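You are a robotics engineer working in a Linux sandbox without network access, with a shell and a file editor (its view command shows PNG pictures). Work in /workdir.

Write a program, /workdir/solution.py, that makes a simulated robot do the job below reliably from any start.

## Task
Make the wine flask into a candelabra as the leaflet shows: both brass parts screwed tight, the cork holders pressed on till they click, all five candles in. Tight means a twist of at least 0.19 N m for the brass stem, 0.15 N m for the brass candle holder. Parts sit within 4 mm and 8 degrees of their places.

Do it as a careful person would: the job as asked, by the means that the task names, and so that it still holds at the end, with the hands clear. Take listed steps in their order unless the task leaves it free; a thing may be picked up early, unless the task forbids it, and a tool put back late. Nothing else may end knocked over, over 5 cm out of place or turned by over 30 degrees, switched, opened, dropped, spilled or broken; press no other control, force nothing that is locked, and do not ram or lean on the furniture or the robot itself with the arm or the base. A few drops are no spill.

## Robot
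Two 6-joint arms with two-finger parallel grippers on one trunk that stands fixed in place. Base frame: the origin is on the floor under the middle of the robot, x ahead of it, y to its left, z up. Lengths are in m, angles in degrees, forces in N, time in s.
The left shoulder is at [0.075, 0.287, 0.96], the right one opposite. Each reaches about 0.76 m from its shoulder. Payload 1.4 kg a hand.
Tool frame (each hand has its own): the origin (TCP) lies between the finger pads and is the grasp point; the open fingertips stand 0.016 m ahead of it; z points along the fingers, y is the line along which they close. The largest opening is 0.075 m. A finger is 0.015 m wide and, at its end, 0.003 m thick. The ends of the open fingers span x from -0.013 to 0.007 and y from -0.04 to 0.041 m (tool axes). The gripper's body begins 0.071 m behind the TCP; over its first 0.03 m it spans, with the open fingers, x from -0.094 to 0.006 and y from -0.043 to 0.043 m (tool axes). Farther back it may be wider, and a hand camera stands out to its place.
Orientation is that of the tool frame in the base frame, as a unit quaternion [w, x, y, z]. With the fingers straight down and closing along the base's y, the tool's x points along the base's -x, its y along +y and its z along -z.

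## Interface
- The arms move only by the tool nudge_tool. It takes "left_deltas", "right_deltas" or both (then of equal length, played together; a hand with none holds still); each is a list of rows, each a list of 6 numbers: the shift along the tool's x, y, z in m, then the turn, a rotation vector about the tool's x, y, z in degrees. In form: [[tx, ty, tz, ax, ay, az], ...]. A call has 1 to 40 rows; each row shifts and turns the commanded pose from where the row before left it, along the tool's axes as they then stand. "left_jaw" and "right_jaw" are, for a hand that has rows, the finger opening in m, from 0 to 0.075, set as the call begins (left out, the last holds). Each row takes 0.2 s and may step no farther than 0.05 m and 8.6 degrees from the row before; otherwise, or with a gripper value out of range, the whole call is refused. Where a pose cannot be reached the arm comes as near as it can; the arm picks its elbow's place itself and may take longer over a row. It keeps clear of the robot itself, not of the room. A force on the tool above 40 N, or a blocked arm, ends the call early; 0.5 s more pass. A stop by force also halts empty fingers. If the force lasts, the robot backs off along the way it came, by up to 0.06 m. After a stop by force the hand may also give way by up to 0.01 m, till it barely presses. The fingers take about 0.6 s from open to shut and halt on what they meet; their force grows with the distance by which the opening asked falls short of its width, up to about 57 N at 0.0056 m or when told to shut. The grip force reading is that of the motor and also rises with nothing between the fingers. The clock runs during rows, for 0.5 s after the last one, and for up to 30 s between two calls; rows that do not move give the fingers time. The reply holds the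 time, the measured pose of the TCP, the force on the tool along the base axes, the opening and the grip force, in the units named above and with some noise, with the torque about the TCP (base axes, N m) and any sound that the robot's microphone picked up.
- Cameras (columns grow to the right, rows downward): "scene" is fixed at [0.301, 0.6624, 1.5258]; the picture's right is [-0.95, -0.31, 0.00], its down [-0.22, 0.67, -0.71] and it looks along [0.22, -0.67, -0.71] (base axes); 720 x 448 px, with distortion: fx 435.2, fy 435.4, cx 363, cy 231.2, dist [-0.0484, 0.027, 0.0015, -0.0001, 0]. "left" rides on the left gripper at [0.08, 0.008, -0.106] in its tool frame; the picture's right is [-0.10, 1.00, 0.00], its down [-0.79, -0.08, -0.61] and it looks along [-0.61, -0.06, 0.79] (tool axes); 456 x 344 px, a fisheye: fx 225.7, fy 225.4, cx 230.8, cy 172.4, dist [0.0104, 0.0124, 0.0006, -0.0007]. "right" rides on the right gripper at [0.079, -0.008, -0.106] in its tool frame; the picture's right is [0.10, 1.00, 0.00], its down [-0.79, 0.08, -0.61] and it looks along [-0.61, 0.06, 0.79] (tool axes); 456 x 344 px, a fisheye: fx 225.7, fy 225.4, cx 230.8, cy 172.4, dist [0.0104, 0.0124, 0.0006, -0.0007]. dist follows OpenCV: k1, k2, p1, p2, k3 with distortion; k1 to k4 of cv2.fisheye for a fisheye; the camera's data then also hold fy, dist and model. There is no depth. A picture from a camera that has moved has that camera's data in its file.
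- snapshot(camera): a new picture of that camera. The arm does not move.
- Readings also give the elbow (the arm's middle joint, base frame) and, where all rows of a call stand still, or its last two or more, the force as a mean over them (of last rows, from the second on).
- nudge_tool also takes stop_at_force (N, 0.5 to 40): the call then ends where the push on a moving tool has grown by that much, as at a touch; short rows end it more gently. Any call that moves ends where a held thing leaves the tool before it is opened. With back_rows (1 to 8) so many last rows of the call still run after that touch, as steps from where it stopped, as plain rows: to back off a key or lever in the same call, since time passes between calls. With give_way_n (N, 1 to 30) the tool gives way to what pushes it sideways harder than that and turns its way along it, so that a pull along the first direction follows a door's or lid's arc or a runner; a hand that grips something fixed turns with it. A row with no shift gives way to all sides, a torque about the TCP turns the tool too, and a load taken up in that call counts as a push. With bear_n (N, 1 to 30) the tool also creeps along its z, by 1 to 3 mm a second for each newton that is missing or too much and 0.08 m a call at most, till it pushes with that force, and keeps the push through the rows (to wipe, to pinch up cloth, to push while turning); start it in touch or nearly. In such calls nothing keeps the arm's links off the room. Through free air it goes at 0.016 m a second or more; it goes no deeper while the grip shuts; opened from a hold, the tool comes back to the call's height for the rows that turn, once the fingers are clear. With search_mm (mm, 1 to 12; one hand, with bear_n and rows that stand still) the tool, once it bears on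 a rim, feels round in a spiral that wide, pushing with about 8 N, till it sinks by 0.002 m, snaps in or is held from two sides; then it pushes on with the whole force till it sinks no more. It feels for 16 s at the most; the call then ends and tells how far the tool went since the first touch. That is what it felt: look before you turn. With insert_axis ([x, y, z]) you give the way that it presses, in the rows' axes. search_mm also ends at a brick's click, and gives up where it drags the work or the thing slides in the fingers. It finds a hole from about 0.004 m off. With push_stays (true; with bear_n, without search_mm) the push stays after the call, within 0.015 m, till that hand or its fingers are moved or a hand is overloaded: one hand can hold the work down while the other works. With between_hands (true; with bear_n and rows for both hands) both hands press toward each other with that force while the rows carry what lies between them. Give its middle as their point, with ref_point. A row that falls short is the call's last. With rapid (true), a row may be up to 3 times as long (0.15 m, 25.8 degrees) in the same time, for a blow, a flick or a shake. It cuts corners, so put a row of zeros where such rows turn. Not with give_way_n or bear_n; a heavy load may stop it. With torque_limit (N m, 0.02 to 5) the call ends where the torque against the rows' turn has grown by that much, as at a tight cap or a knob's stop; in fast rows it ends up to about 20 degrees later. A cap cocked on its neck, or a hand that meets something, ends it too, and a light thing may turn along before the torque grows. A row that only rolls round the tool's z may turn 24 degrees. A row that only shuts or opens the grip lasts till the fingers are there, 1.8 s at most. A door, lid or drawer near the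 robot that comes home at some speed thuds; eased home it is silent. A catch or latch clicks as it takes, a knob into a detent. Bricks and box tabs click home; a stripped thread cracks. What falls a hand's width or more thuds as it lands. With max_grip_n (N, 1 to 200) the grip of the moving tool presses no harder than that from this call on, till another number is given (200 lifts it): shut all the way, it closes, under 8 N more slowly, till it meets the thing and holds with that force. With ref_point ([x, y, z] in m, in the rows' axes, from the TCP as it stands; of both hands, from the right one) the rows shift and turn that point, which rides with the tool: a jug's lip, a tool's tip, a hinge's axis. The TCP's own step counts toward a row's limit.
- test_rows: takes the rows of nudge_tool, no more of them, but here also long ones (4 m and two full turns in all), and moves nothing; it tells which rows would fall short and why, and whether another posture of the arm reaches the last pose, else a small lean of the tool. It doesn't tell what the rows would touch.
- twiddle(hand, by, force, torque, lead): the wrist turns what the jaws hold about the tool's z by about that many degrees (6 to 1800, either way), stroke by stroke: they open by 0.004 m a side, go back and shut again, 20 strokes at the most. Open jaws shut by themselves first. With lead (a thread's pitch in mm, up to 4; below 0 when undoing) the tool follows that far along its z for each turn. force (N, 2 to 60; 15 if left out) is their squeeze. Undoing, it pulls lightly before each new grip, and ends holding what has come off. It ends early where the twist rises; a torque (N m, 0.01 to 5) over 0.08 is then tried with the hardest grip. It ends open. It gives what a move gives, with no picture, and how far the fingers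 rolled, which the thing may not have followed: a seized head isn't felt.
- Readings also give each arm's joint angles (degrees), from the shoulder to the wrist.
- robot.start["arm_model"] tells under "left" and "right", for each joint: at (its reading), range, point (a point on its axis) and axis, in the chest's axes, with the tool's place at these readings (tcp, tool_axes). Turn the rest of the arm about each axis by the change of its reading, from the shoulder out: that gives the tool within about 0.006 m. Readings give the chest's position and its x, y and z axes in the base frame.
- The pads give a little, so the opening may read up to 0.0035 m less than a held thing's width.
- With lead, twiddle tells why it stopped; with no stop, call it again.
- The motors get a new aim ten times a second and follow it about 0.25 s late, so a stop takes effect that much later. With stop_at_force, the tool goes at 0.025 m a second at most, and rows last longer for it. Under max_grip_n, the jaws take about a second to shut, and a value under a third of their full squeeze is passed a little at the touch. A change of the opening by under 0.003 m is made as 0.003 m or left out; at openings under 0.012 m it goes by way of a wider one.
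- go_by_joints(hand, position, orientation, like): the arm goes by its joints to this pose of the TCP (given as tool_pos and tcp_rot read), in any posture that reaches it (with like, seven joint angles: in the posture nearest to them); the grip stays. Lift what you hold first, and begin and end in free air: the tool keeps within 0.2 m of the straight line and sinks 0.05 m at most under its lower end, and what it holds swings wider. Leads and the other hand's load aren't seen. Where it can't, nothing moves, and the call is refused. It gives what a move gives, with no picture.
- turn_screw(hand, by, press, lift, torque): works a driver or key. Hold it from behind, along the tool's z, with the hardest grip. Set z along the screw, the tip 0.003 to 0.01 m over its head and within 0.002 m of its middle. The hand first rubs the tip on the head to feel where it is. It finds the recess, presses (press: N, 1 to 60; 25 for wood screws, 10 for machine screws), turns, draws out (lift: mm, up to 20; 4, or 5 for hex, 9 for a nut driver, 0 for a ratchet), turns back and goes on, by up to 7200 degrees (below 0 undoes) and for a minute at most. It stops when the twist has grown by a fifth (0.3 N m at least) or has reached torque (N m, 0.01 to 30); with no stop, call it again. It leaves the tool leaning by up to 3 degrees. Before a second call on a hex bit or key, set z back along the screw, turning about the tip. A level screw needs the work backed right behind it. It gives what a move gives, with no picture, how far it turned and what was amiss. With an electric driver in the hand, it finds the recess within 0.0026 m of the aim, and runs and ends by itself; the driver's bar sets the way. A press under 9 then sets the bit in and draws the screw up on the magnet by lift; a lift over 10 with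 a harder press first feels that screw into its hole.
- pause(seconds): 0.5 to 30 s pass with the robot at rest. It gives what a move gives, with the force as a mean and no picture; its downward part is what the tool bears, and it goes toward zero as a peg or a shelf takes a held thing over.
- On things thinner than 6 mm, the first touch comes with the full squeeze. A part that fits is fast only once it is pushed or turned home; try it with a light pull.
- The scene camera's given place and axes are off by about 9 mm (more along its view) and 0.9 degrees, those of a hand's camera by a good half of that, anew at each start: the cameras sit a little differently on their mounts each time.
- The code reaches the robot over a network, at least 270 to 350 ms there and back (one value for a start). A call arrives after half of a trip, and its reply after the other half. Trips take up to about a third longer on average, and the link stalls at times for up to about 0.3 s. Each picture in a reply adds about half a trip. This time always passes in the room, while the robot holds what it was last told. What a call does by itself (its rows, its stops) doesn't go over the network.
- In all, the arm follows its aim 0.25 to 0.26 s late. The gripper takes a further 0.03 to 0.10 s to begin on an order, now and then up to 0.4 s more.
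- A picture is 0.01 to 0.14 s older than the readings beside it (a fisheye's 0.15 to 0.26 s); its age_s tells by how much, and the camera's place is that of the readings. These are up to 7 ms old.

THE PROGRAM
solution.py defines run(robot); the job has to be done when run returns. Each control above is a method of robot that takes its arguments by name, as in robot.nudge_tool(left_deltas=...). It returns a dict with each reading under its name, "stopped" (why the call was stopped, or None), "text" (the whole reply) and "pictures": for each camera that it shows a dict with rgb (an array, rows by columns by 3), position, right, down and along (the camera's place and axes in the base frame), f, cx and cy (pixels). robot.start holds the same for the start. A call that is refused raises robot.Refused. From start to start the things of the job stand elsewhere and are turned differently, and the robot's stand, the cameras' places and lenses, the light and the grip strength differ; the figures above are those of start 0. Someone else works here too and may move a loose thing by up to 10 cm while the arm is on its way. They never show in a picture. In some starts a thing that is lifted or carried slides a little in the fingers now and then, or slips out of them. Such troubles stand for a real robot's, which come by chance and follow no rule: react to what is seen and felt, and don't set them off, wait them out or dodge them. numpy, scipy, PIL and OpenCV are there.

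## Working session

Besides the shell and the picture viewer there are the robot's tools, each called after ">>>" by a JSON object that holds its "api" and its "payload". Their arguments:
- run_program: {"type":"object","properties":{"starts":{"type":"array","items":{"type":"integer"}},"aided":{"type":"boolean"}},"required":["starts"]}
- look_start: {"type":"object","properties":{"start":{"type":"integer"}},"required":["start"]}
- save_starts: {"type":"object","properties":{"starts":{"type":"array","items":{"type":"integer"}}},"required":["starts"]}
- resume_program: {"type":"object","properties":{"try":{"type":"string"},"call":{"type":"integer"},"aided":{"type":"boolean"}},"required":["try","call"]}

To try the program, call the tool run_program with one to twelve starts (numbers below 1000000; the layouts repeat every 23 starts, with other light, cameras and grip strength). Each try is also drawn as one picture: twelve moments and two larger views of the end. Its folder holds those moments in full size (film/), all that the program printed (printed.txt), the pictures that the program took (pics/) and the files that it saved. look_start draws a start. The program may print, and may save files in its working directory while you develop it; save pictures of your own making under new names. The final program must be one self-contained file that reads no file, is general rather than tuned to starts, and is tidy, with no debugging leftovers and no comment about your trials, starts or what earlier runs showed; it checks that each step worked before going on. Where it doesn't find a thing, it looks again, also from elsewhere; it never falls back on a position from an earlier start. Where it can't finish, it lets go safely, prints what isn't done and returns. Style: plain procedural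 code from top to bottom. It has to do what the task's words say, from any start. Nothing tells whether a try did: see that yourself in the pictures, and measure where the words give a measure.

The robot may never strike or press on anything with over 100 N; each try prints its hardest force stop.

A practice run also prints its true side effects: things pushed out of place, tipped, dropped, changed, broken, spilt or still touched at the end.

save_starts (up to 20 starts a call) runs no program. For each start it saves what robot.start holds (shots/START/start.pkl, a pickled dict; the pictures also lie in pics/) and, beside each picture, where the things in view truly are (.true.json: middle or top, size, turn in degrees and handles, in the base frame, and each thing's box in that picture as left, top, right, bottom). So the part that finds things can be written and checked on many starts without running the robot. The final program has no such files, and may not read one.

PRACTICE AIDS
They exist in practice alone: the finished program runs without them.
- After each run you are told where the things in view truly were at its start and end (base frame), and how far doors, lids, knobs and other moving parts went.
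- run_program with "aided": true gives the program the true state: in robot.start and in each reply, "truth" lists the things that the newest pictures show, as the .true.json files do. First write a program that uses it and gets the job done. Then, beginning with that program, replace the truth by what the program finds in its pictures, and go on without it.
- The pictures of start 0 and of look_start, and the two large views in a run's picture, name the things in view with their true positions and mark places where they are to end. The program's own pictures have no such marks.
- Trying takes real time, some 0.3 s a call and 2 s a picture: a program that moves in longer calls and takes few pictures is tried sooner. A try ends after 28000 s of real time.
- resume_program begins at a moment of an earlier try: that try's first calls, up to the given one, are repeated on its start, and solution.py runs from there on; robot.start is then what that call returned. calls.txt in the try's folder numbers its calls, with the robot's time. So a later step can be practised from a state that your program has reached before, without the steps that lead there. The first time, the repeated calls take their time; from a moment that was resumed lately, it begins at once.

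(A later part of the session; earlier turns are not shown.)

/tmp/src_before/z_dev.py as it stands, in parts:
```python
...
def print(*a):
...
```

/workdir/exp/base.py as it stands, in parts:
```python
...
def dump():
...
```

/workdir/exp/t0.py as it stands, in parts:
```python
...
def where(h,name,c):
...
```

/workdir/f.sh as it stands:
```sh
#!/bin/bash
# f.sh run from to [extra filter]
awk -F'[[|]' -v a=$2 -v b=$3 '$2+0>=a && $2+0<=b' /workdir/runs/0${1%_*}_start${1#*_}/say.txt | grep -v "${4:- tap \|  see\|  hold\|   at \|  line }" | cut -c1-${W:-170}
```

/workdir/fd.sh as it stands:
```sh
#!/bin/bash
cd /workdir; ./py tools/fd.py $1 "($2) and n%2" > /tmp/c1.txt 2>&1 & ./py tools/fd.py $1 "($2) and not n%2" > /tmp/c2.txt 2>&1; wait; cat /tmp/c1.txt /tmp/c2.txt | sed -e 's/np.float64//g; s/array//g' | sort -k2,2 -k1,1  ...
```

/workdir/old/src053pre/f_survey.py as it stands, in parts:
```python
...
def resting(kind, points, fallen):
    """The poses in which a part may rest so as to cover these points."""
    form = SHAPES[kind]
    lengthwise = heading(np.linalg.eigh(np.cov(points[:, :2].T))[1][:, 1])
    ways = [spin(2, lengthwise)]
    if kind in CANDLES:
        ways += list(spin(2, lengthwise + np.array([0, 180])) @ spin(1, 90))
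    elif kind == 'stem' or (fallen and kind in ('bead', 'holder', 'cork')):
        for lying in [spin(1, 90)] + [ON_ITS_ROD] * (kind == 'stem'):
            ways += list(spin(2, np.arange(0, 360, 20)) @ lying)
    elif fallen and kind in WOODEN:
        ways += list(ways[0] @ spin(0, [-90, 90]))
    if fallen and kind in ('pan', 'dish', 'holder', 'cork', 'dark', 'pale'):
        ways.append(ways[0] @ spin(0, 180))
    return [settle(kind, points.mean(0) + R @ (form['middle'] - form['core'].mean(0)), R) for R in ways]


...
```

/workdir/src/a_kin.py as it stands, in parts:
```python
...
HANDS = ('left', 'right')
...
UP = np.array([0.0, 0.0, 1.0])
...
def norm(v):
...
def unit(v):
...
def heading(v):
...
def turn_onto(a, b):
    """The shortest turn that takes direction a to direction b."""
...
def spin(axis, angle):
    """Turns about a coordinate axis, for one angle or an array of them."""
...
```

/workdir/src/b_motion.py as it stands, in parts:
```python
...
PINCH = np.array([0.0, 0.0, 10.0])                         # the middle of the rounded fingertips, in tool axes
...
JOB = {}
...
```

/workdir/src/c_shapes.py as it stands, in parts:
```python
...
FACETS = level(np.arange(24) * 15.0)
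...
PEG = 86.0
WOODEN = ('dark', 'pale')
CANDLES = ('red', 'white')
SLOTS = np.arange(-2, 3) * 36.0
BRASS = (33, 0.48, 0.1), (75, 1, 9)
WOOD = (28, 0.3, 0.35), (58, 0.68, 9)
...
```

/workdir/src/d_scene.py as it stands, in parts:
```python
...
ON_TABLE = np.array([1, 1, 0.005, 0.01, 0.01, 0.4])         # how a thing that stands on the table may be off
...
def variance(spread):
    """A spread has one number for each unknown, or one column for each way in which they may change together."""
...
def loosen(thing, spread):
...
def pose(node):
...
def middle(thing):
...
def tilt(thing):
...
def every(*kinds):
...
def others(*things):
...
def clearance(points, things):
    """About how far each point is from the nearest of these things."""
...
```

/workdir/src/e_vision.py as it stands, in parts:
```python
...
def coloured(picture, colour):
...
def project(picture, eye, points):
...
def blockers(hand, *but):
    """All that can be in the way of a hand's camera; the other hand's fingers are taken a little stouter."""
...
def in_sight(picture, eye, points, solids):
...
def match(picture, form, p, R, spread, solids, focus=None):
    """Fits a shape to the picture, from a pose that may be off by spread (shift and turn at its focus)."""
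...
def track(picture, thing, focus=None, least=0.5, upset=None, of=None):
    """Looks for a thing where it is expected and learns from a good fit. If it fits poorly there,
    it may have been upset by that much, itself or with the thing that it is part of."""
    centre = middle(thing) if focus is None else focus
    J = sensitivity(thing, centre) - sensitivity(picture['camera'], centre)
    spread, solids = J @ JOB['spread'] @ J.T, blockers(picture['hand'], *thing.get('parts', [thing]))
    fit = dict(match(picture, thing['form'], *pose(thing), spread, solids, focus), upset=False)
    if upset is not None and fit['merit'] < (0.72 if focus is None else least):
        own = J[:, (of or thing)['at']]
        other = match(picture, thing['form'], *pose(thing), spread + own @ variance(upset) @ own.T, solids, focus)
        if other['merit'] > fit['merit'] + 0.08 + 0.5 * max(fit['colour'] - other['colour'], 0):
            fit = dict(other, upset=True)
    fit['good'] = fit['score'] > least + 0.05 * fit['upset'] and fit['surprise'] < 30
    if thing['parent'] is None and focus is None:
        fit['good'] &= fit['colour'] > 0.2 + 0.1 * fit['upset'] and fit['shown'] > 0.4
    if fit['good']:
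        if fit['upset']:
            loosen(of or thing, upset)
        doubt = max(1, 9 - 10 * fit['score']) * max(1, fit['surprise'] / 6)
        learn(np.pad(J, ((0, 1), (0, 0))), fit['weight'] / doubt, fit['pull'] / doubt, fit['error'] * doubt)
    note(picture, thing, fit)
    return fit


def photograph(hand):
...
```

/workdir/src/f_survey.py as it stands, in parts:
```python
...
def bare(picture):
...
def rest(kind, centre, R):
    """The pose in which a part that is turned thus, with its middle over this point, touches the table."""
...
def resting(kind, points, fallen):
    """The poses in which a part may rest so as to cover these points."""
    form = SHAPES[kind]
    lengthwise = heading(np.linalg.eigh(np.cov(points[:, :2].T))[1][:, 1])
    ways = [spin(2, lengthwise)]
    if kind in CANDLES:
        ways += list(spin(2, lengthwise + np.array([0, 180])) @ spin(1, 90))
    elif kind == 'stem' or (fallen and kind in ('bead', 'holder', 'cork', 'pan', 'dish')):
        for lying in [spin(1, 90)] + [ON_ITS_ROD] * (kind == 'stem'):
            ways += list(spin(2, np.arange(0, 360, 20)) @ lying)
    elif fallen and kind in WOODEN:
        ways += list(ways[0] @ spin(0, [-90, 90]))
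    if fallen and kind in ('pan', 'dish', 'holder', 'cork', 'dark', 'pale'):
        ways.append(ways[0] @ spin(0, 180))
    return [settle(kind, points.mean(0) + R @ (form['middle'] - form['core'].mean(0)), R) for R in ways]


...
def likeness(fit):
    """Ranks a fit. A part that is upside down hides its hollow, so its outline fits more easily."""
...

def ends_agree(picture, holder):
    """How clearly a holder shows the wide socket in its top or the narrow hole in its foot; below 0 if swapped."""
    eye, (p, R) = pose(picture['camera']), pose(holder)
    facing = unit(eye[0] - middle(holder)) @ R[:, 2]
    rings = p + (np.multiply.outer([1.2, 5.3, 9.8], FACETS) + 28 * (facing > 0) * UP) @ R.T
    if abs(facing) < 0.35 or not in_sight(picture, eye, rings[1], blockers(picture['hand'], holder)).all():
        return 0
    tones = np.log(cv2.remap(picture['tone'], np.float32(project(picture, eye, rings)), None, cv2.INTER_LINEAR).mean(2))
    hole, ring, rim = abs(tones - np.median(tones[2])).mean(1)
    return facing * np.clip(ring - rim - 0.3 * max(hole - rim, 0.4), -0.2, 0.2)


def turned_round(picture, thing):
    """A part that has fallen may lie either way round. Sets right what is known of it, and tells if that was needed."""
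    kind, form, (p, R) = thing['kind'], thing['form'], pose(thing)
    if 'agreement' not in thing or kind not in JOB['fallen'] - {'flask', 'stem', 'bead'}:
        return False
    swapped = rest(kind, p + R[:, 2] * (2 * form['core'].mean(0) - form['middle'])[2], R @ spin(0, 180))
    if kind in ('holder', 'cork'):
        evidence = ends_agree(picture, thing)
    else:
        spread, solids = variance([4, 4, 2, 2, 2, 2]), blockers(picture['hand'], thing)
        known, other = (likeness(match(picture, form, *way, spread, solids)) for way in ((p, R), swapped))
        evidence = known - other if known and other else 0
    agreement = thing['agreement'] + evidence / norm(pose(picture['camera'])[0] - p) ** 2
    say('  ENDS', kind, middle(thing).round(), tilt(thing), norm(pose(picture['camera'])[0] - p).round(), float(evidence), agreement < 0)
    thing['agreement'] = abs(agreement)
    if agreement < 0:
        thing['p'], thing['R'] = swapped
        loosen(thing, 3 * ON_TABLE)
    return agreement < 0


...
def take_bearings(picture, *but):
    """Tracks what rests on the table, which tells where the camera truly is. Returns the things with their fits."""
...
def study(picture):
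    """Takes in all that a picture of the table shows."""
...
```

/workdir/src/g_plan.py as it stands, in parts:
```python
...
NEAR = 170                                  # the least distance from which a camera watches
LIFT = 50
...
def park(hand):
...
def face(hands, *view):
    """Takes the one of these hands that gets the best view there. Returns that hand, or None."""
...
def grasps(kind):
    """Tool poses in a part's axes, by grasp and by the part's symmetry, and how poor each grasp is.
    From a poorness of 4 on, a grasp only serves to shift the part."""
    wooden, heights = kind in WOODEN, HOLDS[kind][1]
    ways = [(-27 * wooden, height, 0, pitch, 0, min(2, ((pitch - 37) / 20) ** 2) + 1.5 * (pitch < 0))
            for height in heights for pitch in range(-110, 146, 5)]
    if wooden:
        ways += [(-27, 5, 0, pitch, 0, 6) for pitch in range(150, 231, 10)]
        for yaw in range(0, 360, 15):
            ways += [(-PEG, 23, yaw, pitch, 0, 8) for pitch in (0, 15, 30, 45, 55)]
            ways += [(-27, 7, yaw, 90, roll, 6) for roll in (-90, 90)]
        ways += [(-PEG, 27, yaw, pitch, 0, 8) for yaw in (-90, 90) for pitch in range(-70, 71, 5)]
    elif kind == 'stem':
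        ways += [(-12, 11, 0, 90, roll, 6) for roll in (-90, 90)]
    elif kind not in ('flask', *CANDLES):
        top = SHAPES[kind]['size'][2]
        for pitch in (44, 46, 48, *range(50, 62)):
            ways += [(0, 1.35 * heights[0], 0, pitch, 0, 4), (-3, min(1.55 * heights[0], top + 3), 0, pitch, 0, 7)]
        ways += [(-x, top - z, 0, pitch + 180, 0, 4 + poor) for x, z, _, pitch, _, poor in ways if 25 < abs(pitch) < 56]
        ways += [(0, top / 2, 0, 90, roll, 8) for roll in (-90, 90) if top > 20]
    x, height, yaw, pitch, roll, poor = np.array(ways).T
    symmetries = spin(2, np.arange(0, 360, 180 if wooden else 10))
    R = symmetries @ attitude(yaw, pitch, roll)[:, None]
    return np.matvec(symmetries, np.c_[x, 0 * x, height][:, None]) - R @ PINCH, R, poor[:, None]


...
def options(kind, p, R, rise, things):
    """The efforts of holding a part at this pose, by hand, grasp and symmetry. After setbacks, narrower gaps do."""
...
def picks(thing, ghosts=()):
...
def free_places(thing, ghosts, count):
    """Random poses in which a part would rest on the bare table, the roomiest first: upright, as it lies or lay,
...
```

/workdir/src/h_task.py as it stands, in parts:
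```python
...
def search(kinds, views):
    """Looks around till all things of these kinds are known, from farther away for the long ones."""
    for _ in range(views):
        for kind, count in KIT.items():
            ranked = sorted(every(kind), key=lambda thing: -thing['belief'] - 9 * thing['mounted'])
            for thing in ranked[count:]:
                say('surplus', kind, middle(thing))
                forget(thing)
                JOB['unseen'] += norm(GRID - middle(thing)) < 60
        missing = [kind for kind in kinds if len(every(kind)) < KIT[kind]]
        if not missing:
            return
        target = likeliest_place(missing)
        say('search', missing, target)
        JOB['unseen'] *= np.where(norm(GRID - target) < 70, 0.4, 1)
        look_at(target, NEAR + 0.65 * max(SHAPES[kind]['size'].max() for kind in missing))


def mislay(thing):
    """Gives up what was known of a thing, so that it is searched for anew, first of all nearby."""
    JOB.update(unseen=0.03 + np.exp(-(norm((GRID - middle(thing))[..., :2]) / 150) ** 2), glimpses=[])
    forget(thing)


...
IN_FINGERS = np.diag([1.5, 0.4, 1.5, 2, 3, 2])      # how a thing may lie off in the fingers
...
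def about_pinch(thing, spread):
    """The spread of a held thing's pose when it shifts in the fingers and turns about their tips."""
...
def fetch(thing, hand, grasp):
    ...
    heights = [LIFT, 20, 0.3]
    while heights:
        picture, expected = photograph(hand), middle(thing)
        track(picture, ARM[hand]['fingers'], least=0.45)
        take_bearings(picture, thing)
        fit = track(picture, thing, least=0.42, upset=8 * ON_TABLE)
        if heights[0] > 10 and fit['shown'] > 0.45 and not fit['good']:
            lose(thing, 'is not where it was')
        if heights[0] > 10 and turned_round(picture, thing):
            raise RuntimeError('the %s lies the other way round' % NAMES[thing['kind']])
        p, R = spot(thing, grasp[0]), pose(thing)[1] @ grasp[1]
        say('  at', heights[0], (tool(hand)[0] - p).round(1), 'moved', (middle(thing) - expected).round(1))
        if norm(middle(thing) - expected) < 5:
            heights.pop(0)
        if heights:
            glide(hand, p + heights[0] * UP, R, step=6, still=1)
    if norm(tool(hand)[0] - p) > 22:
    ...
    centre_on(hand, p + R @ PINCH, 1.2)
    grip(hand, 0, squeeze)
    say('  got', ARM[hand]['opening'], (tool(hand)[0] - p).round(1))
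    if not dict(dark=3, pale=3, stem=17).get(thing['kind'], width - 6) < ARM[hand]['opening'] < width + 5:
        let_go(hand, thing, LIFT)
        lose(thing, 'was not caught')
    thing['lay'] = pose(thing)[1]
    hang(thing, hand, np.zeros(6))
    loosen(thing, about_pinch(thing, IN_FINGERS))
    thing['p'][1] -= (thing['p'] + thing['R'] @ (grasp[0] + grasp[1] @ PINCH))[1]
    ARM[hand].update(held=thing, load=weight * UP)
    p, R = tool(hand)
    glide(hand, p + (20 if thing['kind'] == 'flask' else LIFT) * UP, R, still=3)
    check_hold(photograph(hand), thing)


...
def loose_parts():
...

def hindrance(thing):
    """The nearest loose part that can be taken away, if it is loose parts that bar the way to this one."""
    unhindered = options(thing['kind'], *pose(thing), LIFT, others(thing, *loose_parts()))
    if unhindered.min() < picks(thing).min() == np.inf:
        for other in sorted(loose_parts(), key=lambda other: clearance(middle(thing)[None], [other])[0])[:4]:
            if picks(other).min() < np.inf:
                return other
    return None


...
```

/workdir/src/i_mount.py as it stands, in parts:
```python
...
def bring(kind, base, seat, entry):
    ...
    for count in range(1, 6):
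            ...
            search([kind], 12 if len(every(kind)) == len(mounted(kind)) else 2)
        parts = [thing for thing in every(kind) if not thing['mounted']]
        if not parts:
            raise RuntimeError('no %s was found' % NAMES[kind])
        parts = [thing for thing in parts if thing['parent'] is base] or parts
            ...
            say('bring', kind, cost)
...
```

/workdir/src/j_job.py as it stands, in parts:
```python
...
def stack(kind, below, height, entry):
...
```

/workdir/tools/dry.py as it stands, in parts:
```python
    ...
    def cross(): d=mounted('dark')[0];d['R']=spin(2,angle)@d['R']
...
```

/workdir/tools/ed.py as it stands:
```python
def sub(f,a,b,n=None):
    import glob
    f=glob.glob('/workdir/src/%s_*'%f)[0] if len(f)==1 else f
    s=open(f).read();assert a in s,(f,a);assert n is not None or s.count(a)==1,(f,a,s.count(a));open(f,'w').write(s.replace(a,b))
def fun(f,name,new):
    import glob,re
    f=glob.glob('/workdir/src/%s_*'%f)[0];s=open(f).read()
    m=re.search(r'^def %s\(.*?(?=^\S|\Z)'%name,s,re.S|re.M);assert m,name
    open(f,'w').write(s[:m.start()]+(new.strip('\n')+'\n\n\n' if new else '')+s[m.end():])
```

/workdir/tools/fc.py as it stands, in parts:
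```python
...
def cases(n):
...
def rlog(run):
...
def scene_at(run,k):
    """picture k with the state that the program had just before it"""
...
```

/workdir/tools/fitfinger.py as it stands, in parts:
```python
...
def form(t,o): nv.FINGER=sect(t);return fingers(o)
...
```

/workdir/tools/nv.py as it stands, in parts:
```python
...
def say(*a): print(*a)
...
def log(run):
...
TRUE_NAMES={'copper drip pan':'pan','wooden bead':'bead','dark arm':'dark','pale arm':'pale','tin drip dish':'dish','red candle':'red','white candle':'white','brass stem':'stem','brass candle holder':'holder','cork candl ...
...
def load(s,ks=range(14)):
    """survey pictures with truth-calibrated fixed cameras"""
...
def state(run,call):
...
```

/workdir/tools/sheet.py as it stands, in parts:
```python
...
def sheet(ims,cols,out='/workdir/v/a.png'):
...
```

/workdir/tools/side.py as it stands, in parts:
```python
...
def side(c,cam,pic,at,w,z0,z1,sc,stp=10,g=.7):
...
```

```bash
cd /workdir && cat > /tmp/a.py <<'E'
from fc import *
import nv
nv.say=lambda *a:None
half=int(sys.argv[1]);out=[]
g=np.stack(np.mgrid[-1.3:1.3:65j,-1.3:1.3:65j],-1)
for n,case in enumerate(cases(52)+cases(53)):
    kind=case['kind']
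    if kind not in('dish','pan') or n%2!=half: continue
    L,P,get=rlog(case['run']);cnt=0
    for k in range(case['pic']+1,case['end']+1):
        try: pic=scene_at(case['run'],k)
        except KeyError: continue
        ts=[t for t in every(kind) if not t['mounted']]
        if ts and ts[0]['parent'] is not None: continue
        if not ts:
            if k+1 not in P or not any(t['kind']==kind and not t['mounted'] for t in pickle.loads(P[k+1][0]['things'])[0]): continue
            JOB['fallen']={kind};study(pic);ts=[t for t in every(kind) if not t['mounted']]
            if not ts: continue
        t=ts[0];take_bearings(pic,t);loosen(t,ON_TABLE*2);f=track(pic,t,least=.42)
        T=[x for x in P[k][1].get('truth') or [] if TRUE_NAMES.get(x['name'])==kind and norm(np.array(x['centre'])*1e3-middle(t))<25]
        if not f['good']: continue
        p,R=pose(t);eye=pose(pic['camera']);v=unit(eye[0]-middle(t));fa=v@R[:,2];r,_,h=t['form']['size']*[.5,.5,1]
        b=unit(np.cross(R[:,2]*np.sign(fa),v));a=np.cross(b,R[:,2]*np.sign(fa))
        pts=p+R[:,2]*h*(fa>0)+r*(g[...,:1]*a+g[...,1:]*b);u=np.float32(project(pic,eye,pts))
        out.append(dict(run=case['run'],k=k,kind=kind,fa=fa,d=norm(eye[0]-p),bel=tilt(t),true=T[0]['tilt'] if T else -1,rgb=cv2.remap(pic['rgb'],u,None,cv2.INTER_LINEAR),tone=cv2.remap(pic['tone'],u,None,cv2.INTER_LINEAR),score=f['score']))
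pickle.dump(out,open('/tmp/dish%d.pkl'%half,'wb'))
E
(./py /tmp/a.py 0 > /tmp/c1.txt 2>&1 & ./py /tmp/a.py 1 > /tmp/c2.txt 2>&1; wait); cat /tmp/c1.txt /tmp/c2.txt | tail; cat > /tmp/b.py <<'E'
from nv import *
O=sorted(sum([pickle.load(open('/tmp/dish%d.pkl'%h,'rb')) for h in(0,1)],[]),key=lambda o:(o['kind'],o['run'],o['k']));T=[]
for i,o in enumerate(O):
    im=cv2.resize(o['rgb'],(88,88));cv2.putText(im,'%d %d/%d'%(i,o['bel'],o['true']),(1,9),0,.33,(0,0,255));cv2.putText(im,'%d'%o['d'],(1,86),0,.33,(0,0,255));T.append(im)
print(len(O));sheet(T,18)
E
./py /tmp/b.py
```

```text
210
```

View /workdir/v/a.png

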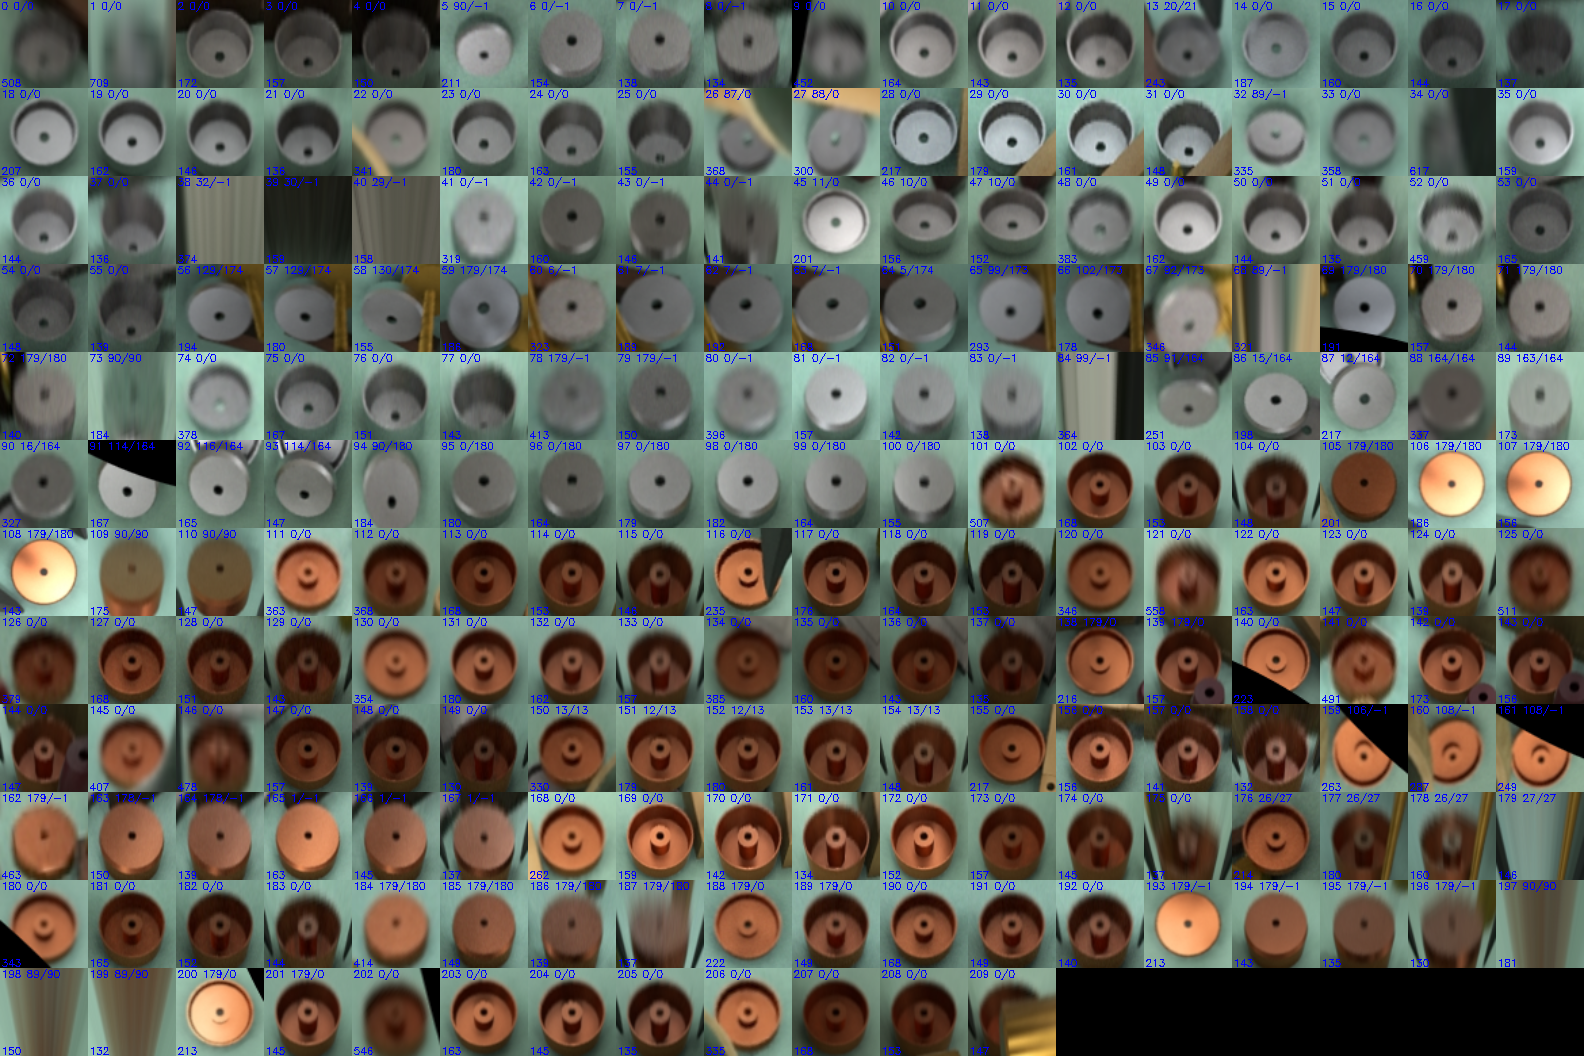

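```bash
cd /workdir && cat > /tmp/b.py <<'E'
from nv import *
O=sorted(sum([pickle.load(open('/tmp/dish%d.pkl'%h,'rb')) for h in(0,1)],[]),key=lambda o:(o['kind'],o['run'],o['k']));T=[]
plain=set([6,7,8,41,42,43,44,*range(59,65),*range(69,73),*range(78,84),*range(86,91),*range(95,101),*range(105,111),*range(162,168),*range(184,188),*range(193,197)])
skip=set([5,26,27,32,38,39,40,56,57,58,65,66,67,68,73,84,85,91,92,93,94,159,160,161,179,197,198,199,69,116,140,209,34])
for rr in(np.linspace(.3,.8,6),np.linspace(.3,.8,4),np.linspace(.3,.75,4)):
  res={}
  for i,o in enumerate(O):
    if i in skip or abs(o['fa'])<.35: continue
    u=np.float32(32+np.multiply.outer(rr,FACETS[:,:2])*32/1.3)
    t=np.log(cv2.remap(o['tone'],u,None,cv2.INTER_LINEAR).mean(2)+1e-3)
    v=np.percentile(abs(np.diff(t,axis=0)).max(0),75)
    res.setdefault((o['kind'],i in plain,o['d']<260),[]).append((v,i,o['fa']))
  for k in sorted(res):
    v=sorted(res[k]);print(k,len(v),np.percentile([x[0] for x in v],[0,10,50,90,100]),[(i,round(abs(f),2)) for _,i,f in (v[-3:] if k[1] else v[:3])])
  print()
E
./py /tmp/b.py | sed 's/np.float64//g;s/np.//g'
```

```text
('dish', False, False_) 7 [0.12 0.17 0.32 0.37 0.37] [(0, (0.49)), (9, (0.39)), (33, (0.7))]
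('dish', False, True_) 32 [0.15 0.18 0.46 0.77 1.03] [(55, (0.37)), (16, (0.42)), (14, (0.87))]
('dish', True, False_) 6 [0.06 0.07 0.1  0.11 0.12] [(41, (0.49)), (88, (0.66)), (80, (0.64))]
('dish', True, True_) 21 [0.04 0.05 0.1  0.21 0.3 ] [(64, (0.66)), (86, (0.9)), (7, (0.41))]
('pan', False, False_) 16 [0.18 0.22 0.38 0.71 0.8 ] [(134, (0.7)), (125, (0.53)), (146, (0.4))]
('pan', False, True_) 45 [0.2  0.3  0.59 0.84 0.96] [(200, (0.98)), (135, (0.61)), (207, (0.59))]
('pan', True, False_) 2 [0.05 0.05 0.05 0.06 0.06] [(184, (0.56)), (162, (0.55))]
('pan', True, True_) 13 [0.03 0.03 0.04 0.07 0.07] [(163, (0.47)), (164, (0.35)), (165, (0.57))]

('dish', False, False_) 7 [0.19 0.25 0.41 0.5  0.54] [(0, (0.49)), (9, (0.39)), (33, (0.7))]
('dish', False, True_) 32 [0.21 0.24 0.63 1.04 1.33] [(55, (0.37)), (14, (0.87)), (16, (0.42))]
('dish', True, False_) 6 [0.07 0.08 0.1  0.14 0.16] [(41, (0.49)), (88, (0.66)), (80, (0.64))]
('dish', True, True_) 21 [0.05 0.06 0.1  0.22 0.35] [(64, (0.66)), (7, (0.41)), (86, (0.9))]
('pan', False, False_) 16 [0.22 0.29 0.5  0.93 1.02] [(134, (0.7)), (125, (0.53)), (126, (0.45))]
('pan', False, True_) 45 [0.21 0.37 0.72 1.   1.1 ] [(200, (0.98)), (135, (0.61)), (207, (0.59))]
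('pan', True, False_) 2 [0.05 0.05 0.07 0.08 0.09] [(184, (0.56)), (162, (0.55))]
('pan', True, True_) 13 [0.03 0.04 0.06 0.09 0.09] [(166, (0.41)), (165, (0.57)), (164, (0.35))]

('dish', False, False_) 7 [0.17 0.23 0.4  0.5  0.5 ] [(0, (0.49)), (9, (0.39)), (74, (0.71))]
('dish', False, True_) 32 [0.15 0.23 0.57 0.98 1.25] [(55, (0.37)), (3, (0.43)), (16, (0.42))]
('dish', True, False_) 6 [0.05 0.06 0.09 0.12 0.13] [(78, (0.58)), (88, (0.66)), (80, (0.64))]
('dish', True, True_) 21 [0.04 0.05 0.06 0.14 0.18] [(7, (0.41)), (79, (0.48)), (86, (0.9))]
('pan', False, False_) 16 [0.23 0.23 0.46 0.9  0.96] [(134, (0.7)), (202, (0.47)), (126, (0.45))]
('pan', False, True_) 45 [0.11 0.34 0.68 0.96 1.08] [(200, (0.98)), (135, (0.61)), (207, (0.59))]
('pan', True, False_) 2 [0.04 0.04 0.05 0.06 0.06] [(184, (0.56)), (162, (0.55))]
('pan', True, True_) 13 [0.03 0.03 0.05 0.08 0.09] [(165, (0.57)), (166, (0.41)), (164, (0.35))]
```

```bash
cd /workdir && cat > /tmp/a.py <<'E'
from fc import *
import nv
for run,call,kind in (('53_209',560,'dark'),('53_213',780,'dark'),('53_217',380,'dark'),('53_216',420,'dark'),('53_217',900,'white'),('53_207',330,'dish'),('53_207',1070,'stem')):
    state(run,call);t=[t for t in every(kind) if not t['mounted']][0]
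    for sb in (1,4,8):
        JOB['setbacks']=sb;o=hindrance(t);P=picks(t);print(run,kind,sb,middle(t).round(),tilt(t).round(),heading(pose(t)[1][:,2]).round(),P.min().round(1),np.isfinite(P).sum(),o and (o['kind'],middle(o).round()),options(kind,*pose(t),LIFT,[]).min().round(1),len(free_places(t,[],90)))
E
./py /tmp/a.py; ./f.sh 53_217 833 960 " tap \|watch\|  at \|hold\|ENDS"
```

```text
53_209 dark 1 [629.  -7. 757.] 90.0 3.0 inf 0 None inf 80
53_209 dark 4 [629.  -7. 757.] 90.0 3.0 inf 0 None inf 90
53_209 dark 8 [629.  -7. 757.] 90.0 3.0 inf 0 None inf 90
53_213 dark 1 [551. 140. 750.] 125.0 36.0 inf 0 None inf 90
53_213 dark 4 [551. 140. 750.] 125.0 36.0 inf 0 None inf 90
53_213 dark 8 [551. 140. 750.] 125.0 36.0 inf 0 None inf 90
53_217 dark 1 [591. 152. 749.] 90.0 -22.0 inf 0 None inf 90
53_217 dark 4 [591. 152. 749.] 90.0 -22.0 inf 0 None inf 90
53_217 dark 8 [591. 152. 749.] 90.0 -22.0 inf 0 None inf 90
53_216 dark 1 [546. -20. 749.] 90.0 47.0 inf 0 None 2.3 90
53_216 dark 4 [546. -20. 749.] 90.0 47.0 inf 0 None 2.3 90
53_216 dark 8 [546. -20. 749.] 90.0 47.0 27.9 1 None 2.3 90
53_217 white 1 [ 577. -244.  746.] 90.0 -159.0 inf 0 ('cork', array([595., 425., 754.])) 2.3 90
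53_217 white 4 [ 577. -244.  746.] 90.0 -159.0 inf 0 ('dish', array([ 559., -247.,  762.])) 2.3 90
53_217 white 8 [ 577. -244.  746.] 90.0 -159.0 13.6 59 None 2.3 90
53_207 dish 1 [525.   7. 761.] 87.0 24.0 inf 0 None 1.8 90
53_207 dish 4 [525.   7. 761.] 87.0 24.0 inf 0 None 1.8 90
53_207 dish 8 [525.   7. 761.] 87.0 24.0 22.0 1 None 1.8 90
53_207 stem 1 [767.  30. 753.] 104.0 -116.0 inf 0 None inf 90
53_207 stem 4 [767.  30. 753.] 104.0 -116.0 inf 0 None inf 90
53_207 stem 8 [767.  30. 753.] 104.0 -116.0 inf 0 None inf 90
[833|190] TOSS white [ 580. -242. 1007.] 65.46
[834|190] TEXT ['heard: thud']
[840|190] STEP regain white
[848|192] shift cork 3.22 12
[848|192] fetch cork left [570. 269. 754.] pitch 35.00
[857|195]   got 22.90 [-0.2  0.3 -0.1]
[859|196] put cork [520. 285. 740.]
[869|199] shift cork 4.48 12
[869|199] fetch cork left [519. 284. 754.] pitch 35.00
[879|202]   got 21.50 [0.4 0.1 0.2]
[881|203] put cork [595. 425. 740.]
[891|206] shift cork 4.79 12
[891|206] fetch cork left [595. 425. 754.] pitch 35.00
[900|209]   got 21.50 [-0.2  0.1  1. ]
[902|210] put cork [475. 260. 740.]
[912|213] shift cork 5.60 12
[912|213] fetch cork left [474. 260. 754.] pitch 35.00
[924|216]   got 21.50 [-0.4 -0.5  0.1]
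[926|217] put cork [520. 175. 740.]
[936|220] shift cork 4.21 12
[936|220] fetch cork left [519. 175. 754.] pitch 40.00
[947|223]   got 21.50 [ 0.6 -0.8 -0.3]
[949|224] put cork [485. 305. 740.]
[959|227] TROUBLE no way was found to bring the white candle 
```

```bash
cd /workdir && ./f.sh 53_214 700 860 " tap \|watch\|hold\|ENDS\|TEXT" | grep -v "  at " | cut -c1-80;  ./f.sh 52_208 100 130 " tap \|watch\|hold\|ENDS\|TEXT" | cut -c1-80; python3 - <<'E'
import pickle
for d,kind,a,b in(('053_start214','dish',165,200),('052_start208','pan',23,29),('053_start217','pan',104,109)):
  for f in pickle.load(open('/workdir/runs/%s/notes.pkl'%d,'rb')):
    if f['kind']==kind and a<=f['pic']<b and 'good' in f and abs(f['R'][2,2])<.5: print(f['pic'],*['%s %.2f'%(k,f[k]) for k in('score','colour','shown','surprise')],f.get('good'),f['p'].round())
E
```

```text
[711|168] shift stem 7.93 12
[711|168] fetch stem left [465. 130. 781.] pitch 40.00
[722|171]   got 34.80 [ 0.6 -0.3  1. ]
[724|172] put stem [ 470. -155.  740.]
[734|175] shift dish 21.72 12
[734|175] fetch dish left [487. 118. 762.] pitch 1.00
[738|176] TROUBLE the drip dish is not where it was 
[752|178] bring dish 13.21
[752|178] fetch dish left [490.  83. 762.] pitch 22.00
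[756|179] TROUBLE the drip dish is not where it was 
[770|181] search ['dish'] [500.  65. 740.]
[774|182] shift dish 29.78 90
[774|182] fetch dish right [480. 103. 744.] pitch 45.00
[784|185]   got 41.70 [0.1 0.3 0.8]
[786|186] put dish [ 468. -484.  762.]
[797|189] bring dish 4.21
[797|189] fetch dish right [ 464. -477.  762.] pitch 5.00
[802|190] TROUBLE the drip dish is not where it was 
[808|190] RESULT FAILED regain ('dish',)
[819|193]   got 27.00 [-0.6 -0.8  0.7]
[847|199]   got 25.50 [ 0.5 -0.8 -0.6]
[100|20]   got 56.30 [-0.8  0.   1.6]
[102|21] put pan [466. 327. 769.]
[112|24] bring pan 4.84
[112|24] fetch pan left [469. 331. 769.] pitch 5.00
[116|25]   at 50 [-1.1 -0.8 50.1] moved [ 0.6  0.4 -0. ]
[118|26] TROUBLE the copper pan is not where it was 
165 score 0.43 colour 0.97 shown 0.82 surprise 5.62 True [489. 114. 763.]
166 score 0.37 colour 0.95 shown 0.74 surprise 8.78 False [489. 114. 761.]
168 score 0.48 colour 1.00 shown 0.75 surprise 0.87 True [490. 125. 760.]
169 score 0.15 colour 0.57 shown 0.23 surprise 2.22 False [490. 124. 760.]
170 score 0.12 colour 0.50 shown 0.59 surprise 6.88 False [488. 116. 768.]
171 score 0.36 colour 0.57 shown 0.69 surprise 6.98 False [489. 114. 770.]
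176 score 0.28 colour 0.93 shown 1.00 surprise 5.81 False [479. 106. 766.]
178 score 0.53 colour 0.75 shown 0.72 surprise 0.83 True [494.  80. 763.]
179 score 0.22 colour 0.97 shown 1.00 surprise 15.98 False [477. 106. 761.]
187 score 0.67 colour 0.20 shown 0.87 surprise 2.02 True [ 470. -482.  816.]
188 score 0.60 colour 0.20 shown 0.87 surprise 1.19 True [ 469. -485.  774.]
189 score 0.52 colour 0.45 shown 1.00 surprise 10.54 True [ 461. -481.  761.]
190 score 0.50 colour 0.17 shown 1.00 surprise 1.84 False [ 462. -481.  760.]
195 score 0.57 colour 0.53 shown 1.00 surprise 1.41 True [ 464. -484.  759.]
196 score 0.41 colour 0.41 shown 0.40 surprise 2.23 False [ 467. -474.  759.]
23 score 0.86 colour 0.95 shown 0.89 surprise 0.23 True [465. 326. 777.]
24 score 0.69 colour 0.72 shown 1.00 surprise 5.95 True [458. 334. 770.]
25 score 0.64 colour 0.30 shown 1.00 surprise 6.42 True [468. 329. 765.]
26 score 0.60 colour 0.20 shown 1.00 surprise 7.10 False [467. 330. 766.]
104 score 0.60 colour 0.75 shown 0.86 surprise 6.24 True [ 315. -524.  771.]
105 score 0.53 colour 0.70 shown 1.00 surprise 17.02 True [ 307. -511.  771.]
106 score 0.70 colour 0.97 shown 1.00 surprise 2.57 True [ 309. -509.  768.]
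107 score 0.75 colour 0.90 shown 1.00 surprise 0.82 True [ 309. -510.  768.]
108 score 0.73 colour 0.82 shown 1.00 surprise 0.63 True [ 308. -511.  769.]
```

```bash
cd /workdir && cat > /tmp/e.py <<'E'
from ed import *
fun('f','ends_agree','''
def sample(picture, thing, layer, points):
    """What a layer of the picture holds at these points of a thing; not a number where something is in the way."""
    eye, (p, R) = pose(picture['camera']), pose(thing)
    points = p + points @ R.T
    clear = in_sight(picture, eye, points, blockers(picture['hand'], thing))
    values = cv2.remap(np.float32(layer), np.float32(project(picture, eye, points)), None, cv2.INTER_LINEAR)
    return np.where(clear, values, np.nan)


def right_way_round(picture, thing, swapped):
    """How clearly a part lies as is thought, and not at the swapped pose. A candle shows it by its point, an arm by
    its pegs, a holder by the wide socket in its top, and a pan or dish by its plain underside."""
    kind, form, (p, R) = thing['kind'], thing['form'], pose(thing)
    if kind in CANDLES:
        spread, solids = variance([4, 4, 2, 2, 2, 2]), blockers(picture['hand'], thing)
        known, other = (likeness(match(picture, form, *way, spread, solids)) for way in ((p, R), swapped))
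        return known - other if known and other else 0
    if kind in WOODEN:
        pegs = [[(side * (PEG + x), 0, z) for side in (-1, 1) for x in range(-6, 7)] for z in (22, -8)]
        brass = sample(picture, thing, coloured(picture, BRASS) - 0.5 * bare(picture), np.array(pegs))
        return 0.5 * np.nan_to_num(brass[0] - brass[1]).mean()
    facing = unit(pose(picture['camera'])[0] - middle(thing)) @ R[:, 2]
    radii = form['size'][0] * np.linspace(0.15, 0.39, 4) if kind in DISCS else [1.2, 5.3, 9.8]
    rings = np.multiply.outer(radii, FACETS) + (facing > 0) * form['size'] * UP
    tones = sample(picture, thing, np.log(picture['tone'].mean(2)), rings)
    if abs(facing) < 0.35 or np.isnan(tones).any():
        return 0
    if kind in DISCS:
        return facing * min(0.2, np.percentile(abs(np.diff(tones, axis=0)).max(0), 75) - 0.16)
    hole, ring, rim = abs(tones - np.median(tones[2])).mean(1)
    return facing * np.clip(ring - rim - 0.3 * max(hole - rim, 0.4), -0.2, 0.2)
''')
fun('f','turned_round','''
def turned_round(picture, thing):
    """A part that has fallen may lie either way round. Sets right what is known of it, and tells if that was needed."""
    kind, form, (p, R) = thing['kind'], thing['form'], pose(thing)
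    if 'agreement' not in thing or kind not in JOB['fallen'] - {'flask', 'stem', 'bead'}:
        return False
    swapped = rest(kind, p + R[:, 2] * (2 * form['core'].mean(0) - form['middle'])[2], R @ spin(0, 180))
    thing['agreement'] += right_way_round(picture, thing, swapped) / norm(pose(picture['camera'])[0] - p) ** 2
    say('  ENDS', kind, middle(thing).round(), tilt(thing), norm(pose(picture['camera'])[0] - p).round(), float(right_way_round(picture, thing, swapped)), thing['agreement'] < 0)
    if thing['agreement'] >= 0:
        return False
    thing.update(p=swapped[0], R=swapped[1], agreement=-thing['agreement'])
    loosen(thing, 3 * ON_TABLE)
    return True
''')
sub('f',"('bead', 'holder', 'cork', 'pan', 'dish')","('bead', 'holder', 'cork')")
sub('f',"if fallen and kind in ('pan', 'dish', 'holder', 'cork', 'dark', 'pale'):","if fallen and kind in ('holder', 'cork', *DISCS, *WOODEN):")
sub('c',"CANDLES = ('red', 'white')\n","CANDLES = ('red', 'white')\nDISCS = ('pan', 'dish')\n")
sub('e',"""        fit['good'] &= fit['colour'] > 0.2 + 0.1 * fit['upset'] and fit['shown'] > 0.4
""","""        mirrors_table = thing['kind'] in DISCS and abs(thing['R'][2, 2]) < 0.5
        fit['good'] &= fit['shown'] > 0.4 and (mirrors_table or fit['colour'] > 0.2 + 0.1 * fit['upset'])
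""")
fun('h','hindrance','''
def hindrance(thing):
    """The nearest loose part that can be taken away, if it is loose parts that bar the way to this one."""
    near = sorted((clearance(middle(thing)[None], [other])[0], other['number'], other) for other in loose_parts())
    near = [other for distance, _, other in near if distance < 80]
    if options(thing['kind'], *pose(thing), LIFT, others(thing, *near)).min() < picks(thing).min() == np.inf:
        return next((other for other in near if picks(other).min() < np.inf), None)
    return None
''')
fun('h','look_at','''
def look_at(target, slopes=(45, 85), *view):
    """Studies a spot of the table from above, with whichever hand sees it better."""
    hand = face(HANDS, target + 15 * UP, slopes, *view)
    if hand:
        study(photograph(hand))
        park(hand)
''')
sub('h',"look_at(target, NEAR + 0.65","look_at(target, (45, 85), NEAR + 0.65")
sub('i',"""        parts = [thing for thing in every(kind) if not thing['mounted']]
        if not parts:
""","""        for thing in every(kind):
            if kind in JOB['fallen'] and 'agreement' in thing and not thing.get('examined'):
                examine(thing)
        parts = [thing for thing in every(kind) if not thing['mounted']]
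        if not parts:
""")
sub('h','''def mislay(thing):''','''def examine(thing):
    """Takes a close look at a part that has fallen, toward one of its ends if it lies on its side."""
    look_at(middle(thing), (35, 55), NEAR + 0.5 * thing['form']['size'].max(), 2 * np.cross(thing['R'][:, 2], UP))
    thing['examined'] = True


def mislay(thing):''')
sub('g',"""            ways += [(-27, 7, yaw, 90, roll, 6) for roll in (-90, 90)]
""","""            ways += [(-27, 7, yaw, 90 + skew, roll, 6 + abs(skew)) for roll in (-90, 90) for skew in (-28, 0, 28)]
""")
sub('h',"""    loosen(thing, about_pinch(thing, IN_FINGERS))
    thing['p'][1] -=""","""    if thing['kind'] in WOODEN and abs(thing['R'][1, 2]) > 0.7:     # the fingers square an arm that is taken askew
        squared = turn_onto(thing['R'][:, 2], np.sign(thing['R'][1, 2]) * np.eye(3)[1])
        thing.update(p=PINCH + squared @ (thing['p'] - PINCH), R=squared @ thing['R'])
    loosen(thing, about_pinch(thing, IN_FINGERS))
    thing['p'][1] -=""")
E
./py /tmp/e.py; cat > /tmp/a.py <<'E'
from fc import *
import nv
nv.say=lambda *a:None
half=int(sys.argv[1]);ims=[]
for n,case in enumerate(cases(52)+cases(53)):
    kind=case['kind']
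    if kind not in sys.argv[2].split() or n%2!=half: continue
    L,P,get=rlog(case['run']);out=[]
    for k in range(case['pic']+1,case['end']+1):
        if not any(t['kind']==kind and not t['mounted'] and t['parent'] is None for t in pickle.loads(P[k][0]['things'])[0]): continue
        try: pic=scene_at(case['run'],k)
        except KeyError: continue
        t=[t for t in every(kind) if not t['mounted']][0]
        take_bearings(pic,t);loosen(t,ON_TABLE*2);f=track(pic,t,least=.42,upset=8*ON_TABLE)
        if not f['good']: continue
        T=[x for x in P[k][1].get('truth') or [] if TRUE_NAMES.get(x['name'])==kind and norm(np.array(x['centre'])*1e3-middle(t))<35] or [dict(tilt=-1)]
        p,R=pose(t)
        out.append('%d:t%d/%d,h%d:%+.2f'%(k,tilt(t),T[0]['tilt'],heading(R[:,2])*(30<tilt(t)<150),right_way_round(pic,t,None)))
        if len(out)>7: break
    print(case['run'],kind,'  '.join(out),flush=True)
E
(./py /tmp/a.py 0 "dark pale" > /tmp/c1.txt 2>&1 & ./py /tmp/a.py 1 "dark pale" > /tmp/c2.txt 2>&1; wait); cat /tmp/c1.txt /tmp/c2.txt | grep : | sort -k2,2 -k1,1
```

```text
52_208 dark 151:t0/0,h0:+0.19  152:t0/0,h0:+0.46  153:t0/0,h0:+0.50
52_209 dark 188:t90/90,h43:-0.57  189:t90/90,h43:-0.59  190:t90/90,h43:-0.60  194:t90/90,h150:-0.58  195:t90/90,h150:-0.04  196:t90/90,h150:+0.00  197:t90/90,h150:+0.00  201:t90/90,h-29:+0.42
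52_210 dark 50:t90/90,h83:+0.00  51:t90/90,h85:+0.30  52:t90/90,h85:+0.36  53:t90/90,h85:+0.38  57:t90/90,h96:+0.32  58:t89/90,h96:+0.42  59:t90/90,h96:+0.36  60:t89/90,h96:+0.32
52_213 dark 235:t0/0,h0:+0.21  236:t0/0,h0:+0.28  237:t0/0,h0:+0.34  238:t0/0,h0:+0.34
52_214 dark 159:t90/90,h1:+0.21  160:t90/90,h1:+0.24  161:t90/90,h1:+0.25  165:t90/90,h93:+0.24  166:t90/90,h94:+0.23  167:t90/90,h94:+0.28  168:t90/90,h94:+0.29  172:t90/90,h89:+0.26
52_215 dark 81:t0/0,h0:+0.25  82:t0/0,h0:+0.33  83:t0/0,h0:+0.39
52_216 dark 113:t0/0,h0:+0.37  114:t0/0,h0:+0.40  115:t0/0,h0:+0.36  119:t0/0,h0:+0.29  120:t0/0,h0:+0.17  121:t0/0,h0:+0.47  122:t0/0,h0:+0.39
53_208 dark 143:t91/89,h1:+0.21  144:t92/89,h1:+0.23  145:t91/89,h1:+0.24  149:t90/90,h-40:+0.20  150:t90/90,h-40:+0.36  151:t90/90,h-40:+0.39  152:t90/90,h-40:+0.42  156:t0/0,h0:+0.03
53_209 dark 129:t90/90,h5:+0.04  130:t90/90,h3:+0.03  131:t90/90,h3:+0.10  132:t90/90,h2:+0.01  133:t90/90,h3:+0.11  134:t90/90,h3:+0.00  135:t90/90,h3:+0.12  136:t90/90,h2:+0.10
53_210 dark 190:t89/90,h33:+0.33  191:t90/90,h33:+0.38  192:t90/90,h33:+0.21  196:t89/90,h-64:+0.37  197:t90/90,h-64:+0.36  198:t90/90,h-64:+0.37  199:t90/90,h-64:+0.37  203:t0/0,h0:+0.15
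53_211 dark 120:t90/90,h-137:+0.38  121:t89/90,h42:-0.05  122:t89/90,h42:-0.02  123:t89/90,h42:-0.19  124:t89/90,h42:-0.22  125:t90/90,h-137:+0.16  127:t90/90,h-137:+0.34  128:t90/90,h-137:+0.36
53_212 dark 172:t0/0,h0:+0.27  173:t0/0,h0:+0.11  174:t0/0,h0:+0.06  178:t0/0,h0:+0.30  179:t0/0,h0:+0.30  180:t0/0,h0:+0.51  181:t0/0,h0:+0.53
53_213 dark 180:t124/90,h38:-0.15  184:t124/90,h36:-0.26  185:t123/90,h35:+0.01  188:t125/90,h35:-0.29  190:t125/90,h37:-0.21
53_214 dark 66:t88/90,h170:+0.42  67:t91/90,h-9:-0.08  69:t90/90,h-9:-0.39  72:t89/90,h169:+0.42  73:t90/90,h-9:-0.02  75:t91/90,h-9:-0.39  76:t88/90,h170:+0.01  78:t88/90,h170:+0.43
53_215 dark 105:t0/0,h0:+0.25  106:t0/0,h0:+0.26  107:t0/0,h0:+0.44
53_216 dark 88:t89/90,h-132:+0.38  89:t90/90,h47:+0.00  91:t90/90,h47:-0.02  93:t90/90,h47:-0.07  94:t90/90,h47:-0.19  96:t89/90,h47:-0.16  99:t90/90,h47:-0.29  100:t90/90,h47:-0.34
53_217 dark 80:t90/90,h-21:+0.11  81:t90/90,h-21:+0.25  82:t90/90,h-21:+0.25  83:t90/90,h-21:+0.25  84:t90/90,h-21:+0.12  86:t90/90,h-21:+0.25
53_218 dark 122:t0/0,h0:+0.26  123:t0/0,h0:+0.33  124:t0/0,h0:+0.32  128:t0/0,h0:+0.33  129:t0/0,h0:+0.38  130:t0/0,h0:+0.37  131:t0/0,h0:+0.44
52_207 pale 78:t90/90,h24:+0.32  79:t90/90,h24:+0.37  80:t90/90,h24:+0.42  84:t90/90,h25:+0.33  85:t90/90,h25:+0.60  86:t90/90,h25:+0.64  87:t90/90,h25:+0.63  91:t90/90,h14:+0.51
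52_209 pale 40:t90/90,h8:+0.42  41:t90/90,h8:+0.45  42:t90/90,h8:+0.47  46:t90/90,h14:+0.42  47:t90/90,h14:+0.21  48:t90/90,h14:+0.24  49:t90/90,h14:+0.24  53:t90/90,h-169:+0.23
52_210 pale 119:t90/90,h154:+0.32  120:t90/90,h154:+0.28  121:t89/90,h154:+0.22  125:t0/0,h0:+0.18  126:t0/0,h0:+0.20  127:t0/0,h0:+0.38  128:t0/0,h0:+0.38
52_211 pale 64:t0/0,h0:+0.11  65:t0/0,h0:+0.23  66:t0/0,h0:+0.27
52_213 pale 54:t90/90,h17:+0.30  55:t90/90,h17:+0.36  56:t90/90,h18:+0.25  60:t90/90,h33:+0.33  61:t90/90,h33:+0.30  62:t90/90,h33:+0.31  63:t90/90,h33:+0.24  67:t90/90,h13:+0.28
52_214 pale 83:t90/90,h162:+0.39  84:t90/90,h162:+0.40  85:t90/90,h162:+0.41  89:t0/0,h0:+0.40  90:t0/0,h0:+0.17  91:t0/0,h0:+0.34  92:t0/0,h0:+0.41
52_216 pale 59:t89/90,h1:+0.21  60:t89/90,h1:+0.23  61:t90/90,h1:+0.23  65:t90/90,h-164:+0.34  66:t90/90,h-164:-0.00  67:t89/90,h-164:+0.03  68:t89/90,h-164:+0.09  72:t0/0,h0:+0.16
52_217 pale 135:t89/90,h-12:-0.22  136:t89/90,h-12:-0.24  137:t89/90,h-12:-0.24  141:t90/90,h-133:-0.22  142:t89/90,h-133:+0.38  143:t89/90,h-132:+0.11  144:t89/90,h-133:+0.20  150:t90/90,h46:+0.22
52_218 pale 147:t0/0,h0:+0.27  148:t0/0,h0:+0.24  149:t0/0,h0:+0.27
53_207 pale 60:t0/0,h0:+0.43  61:t0/0,h0:+0.32  62:t0/0,h0:+0.43
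53_208 pale 102:t89/90,h73:+0.36  103:t90/90,h73:+0.38  104:t90/90,h73:+0.38  108:t0/0,h0:+0.13  109:t0/0,h0:+0.20  110:t0/0,h0:+0.43  111:t0/0,h0:+0.52
53_209 pale 178:t0/0,h0:-0.11  179:t0/0,h0:+0.23  180:t0/0,h0:+0.25  181:t0/0,h0:+0.26  185:t0/0,h0:+0.32  186:t0/0,h0:+0.43  187:t0/0,h0:+0.47  188:t0/0,h0:+0.42
53_210 pale 127:t89/90,h68:+0.35  128:t89/90,h67:+0.37  129:t89/90,h67:+0.21  133:t0/0,h0:+0.19  134:t0/0,h0:+0.24  135:t0/0,h0:+0.24  136:t0/0,h0:+0.30
53_212 pale 217:t90/90,h-56:+0.24  218:t90/90,h-55:+0.28  219:t90/90,h-55:+0.30  223:t90/90,h-121:+0.20  224:t89/90,h-121:+0.30  225:t90/90,h-121:+0.18  226:t90/90,h-121:+0.15  230:t0/0,h0:+0.21
53_213 pale 150:t89/90,h-135:+0.27  151:t89/90,h-135:+0.34  152:t89/90,h-135:+0.13  153:t90/90,h-135:+0.22  157:t0/0,h0:+0.31  158:t0/0,h0:+0.27  159:t0/0,h0:+0.40  160:t0/0,h0:+0.38
53_214 pale 134:t0/0,h0:+0.18  135:t0/0,h0:+0.20  136:t0/0,h0:+0.20  137:t0/0,h0:+0.27
53_215 pale 82:t90/90,h-119:+0.41  83:t90/90,h-119:+0.26  84:t90/90,h-119:+0.19  88:t0/0,h0:+0.34  89:t0/0,h0:+0.07  90:t0/0,h0:+0.15  91:t0/0,h0:+0.16
53_216 pale 118:t0/0,h0:+0.31  119:t0/0,h0:+0.26  120:t0/0,h0:+0.36
53_217 pale 163:t0/0,h0:+0.31  164:t0/0,h0:+0.27  165:t0/0,h0:+0.27
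53_218 pale 200:t9/175,h0:-0.11  201:t10/175,h0:+0.00  202:t10/175,h0:+0.00  206:t0/-1,h0:+0.00  211:t179/-1,h0:+0.10  212:t179/-1,h0:+0.01  213:t179/-1,h0:+0.09  221:t90/90,h73:+0.30
```

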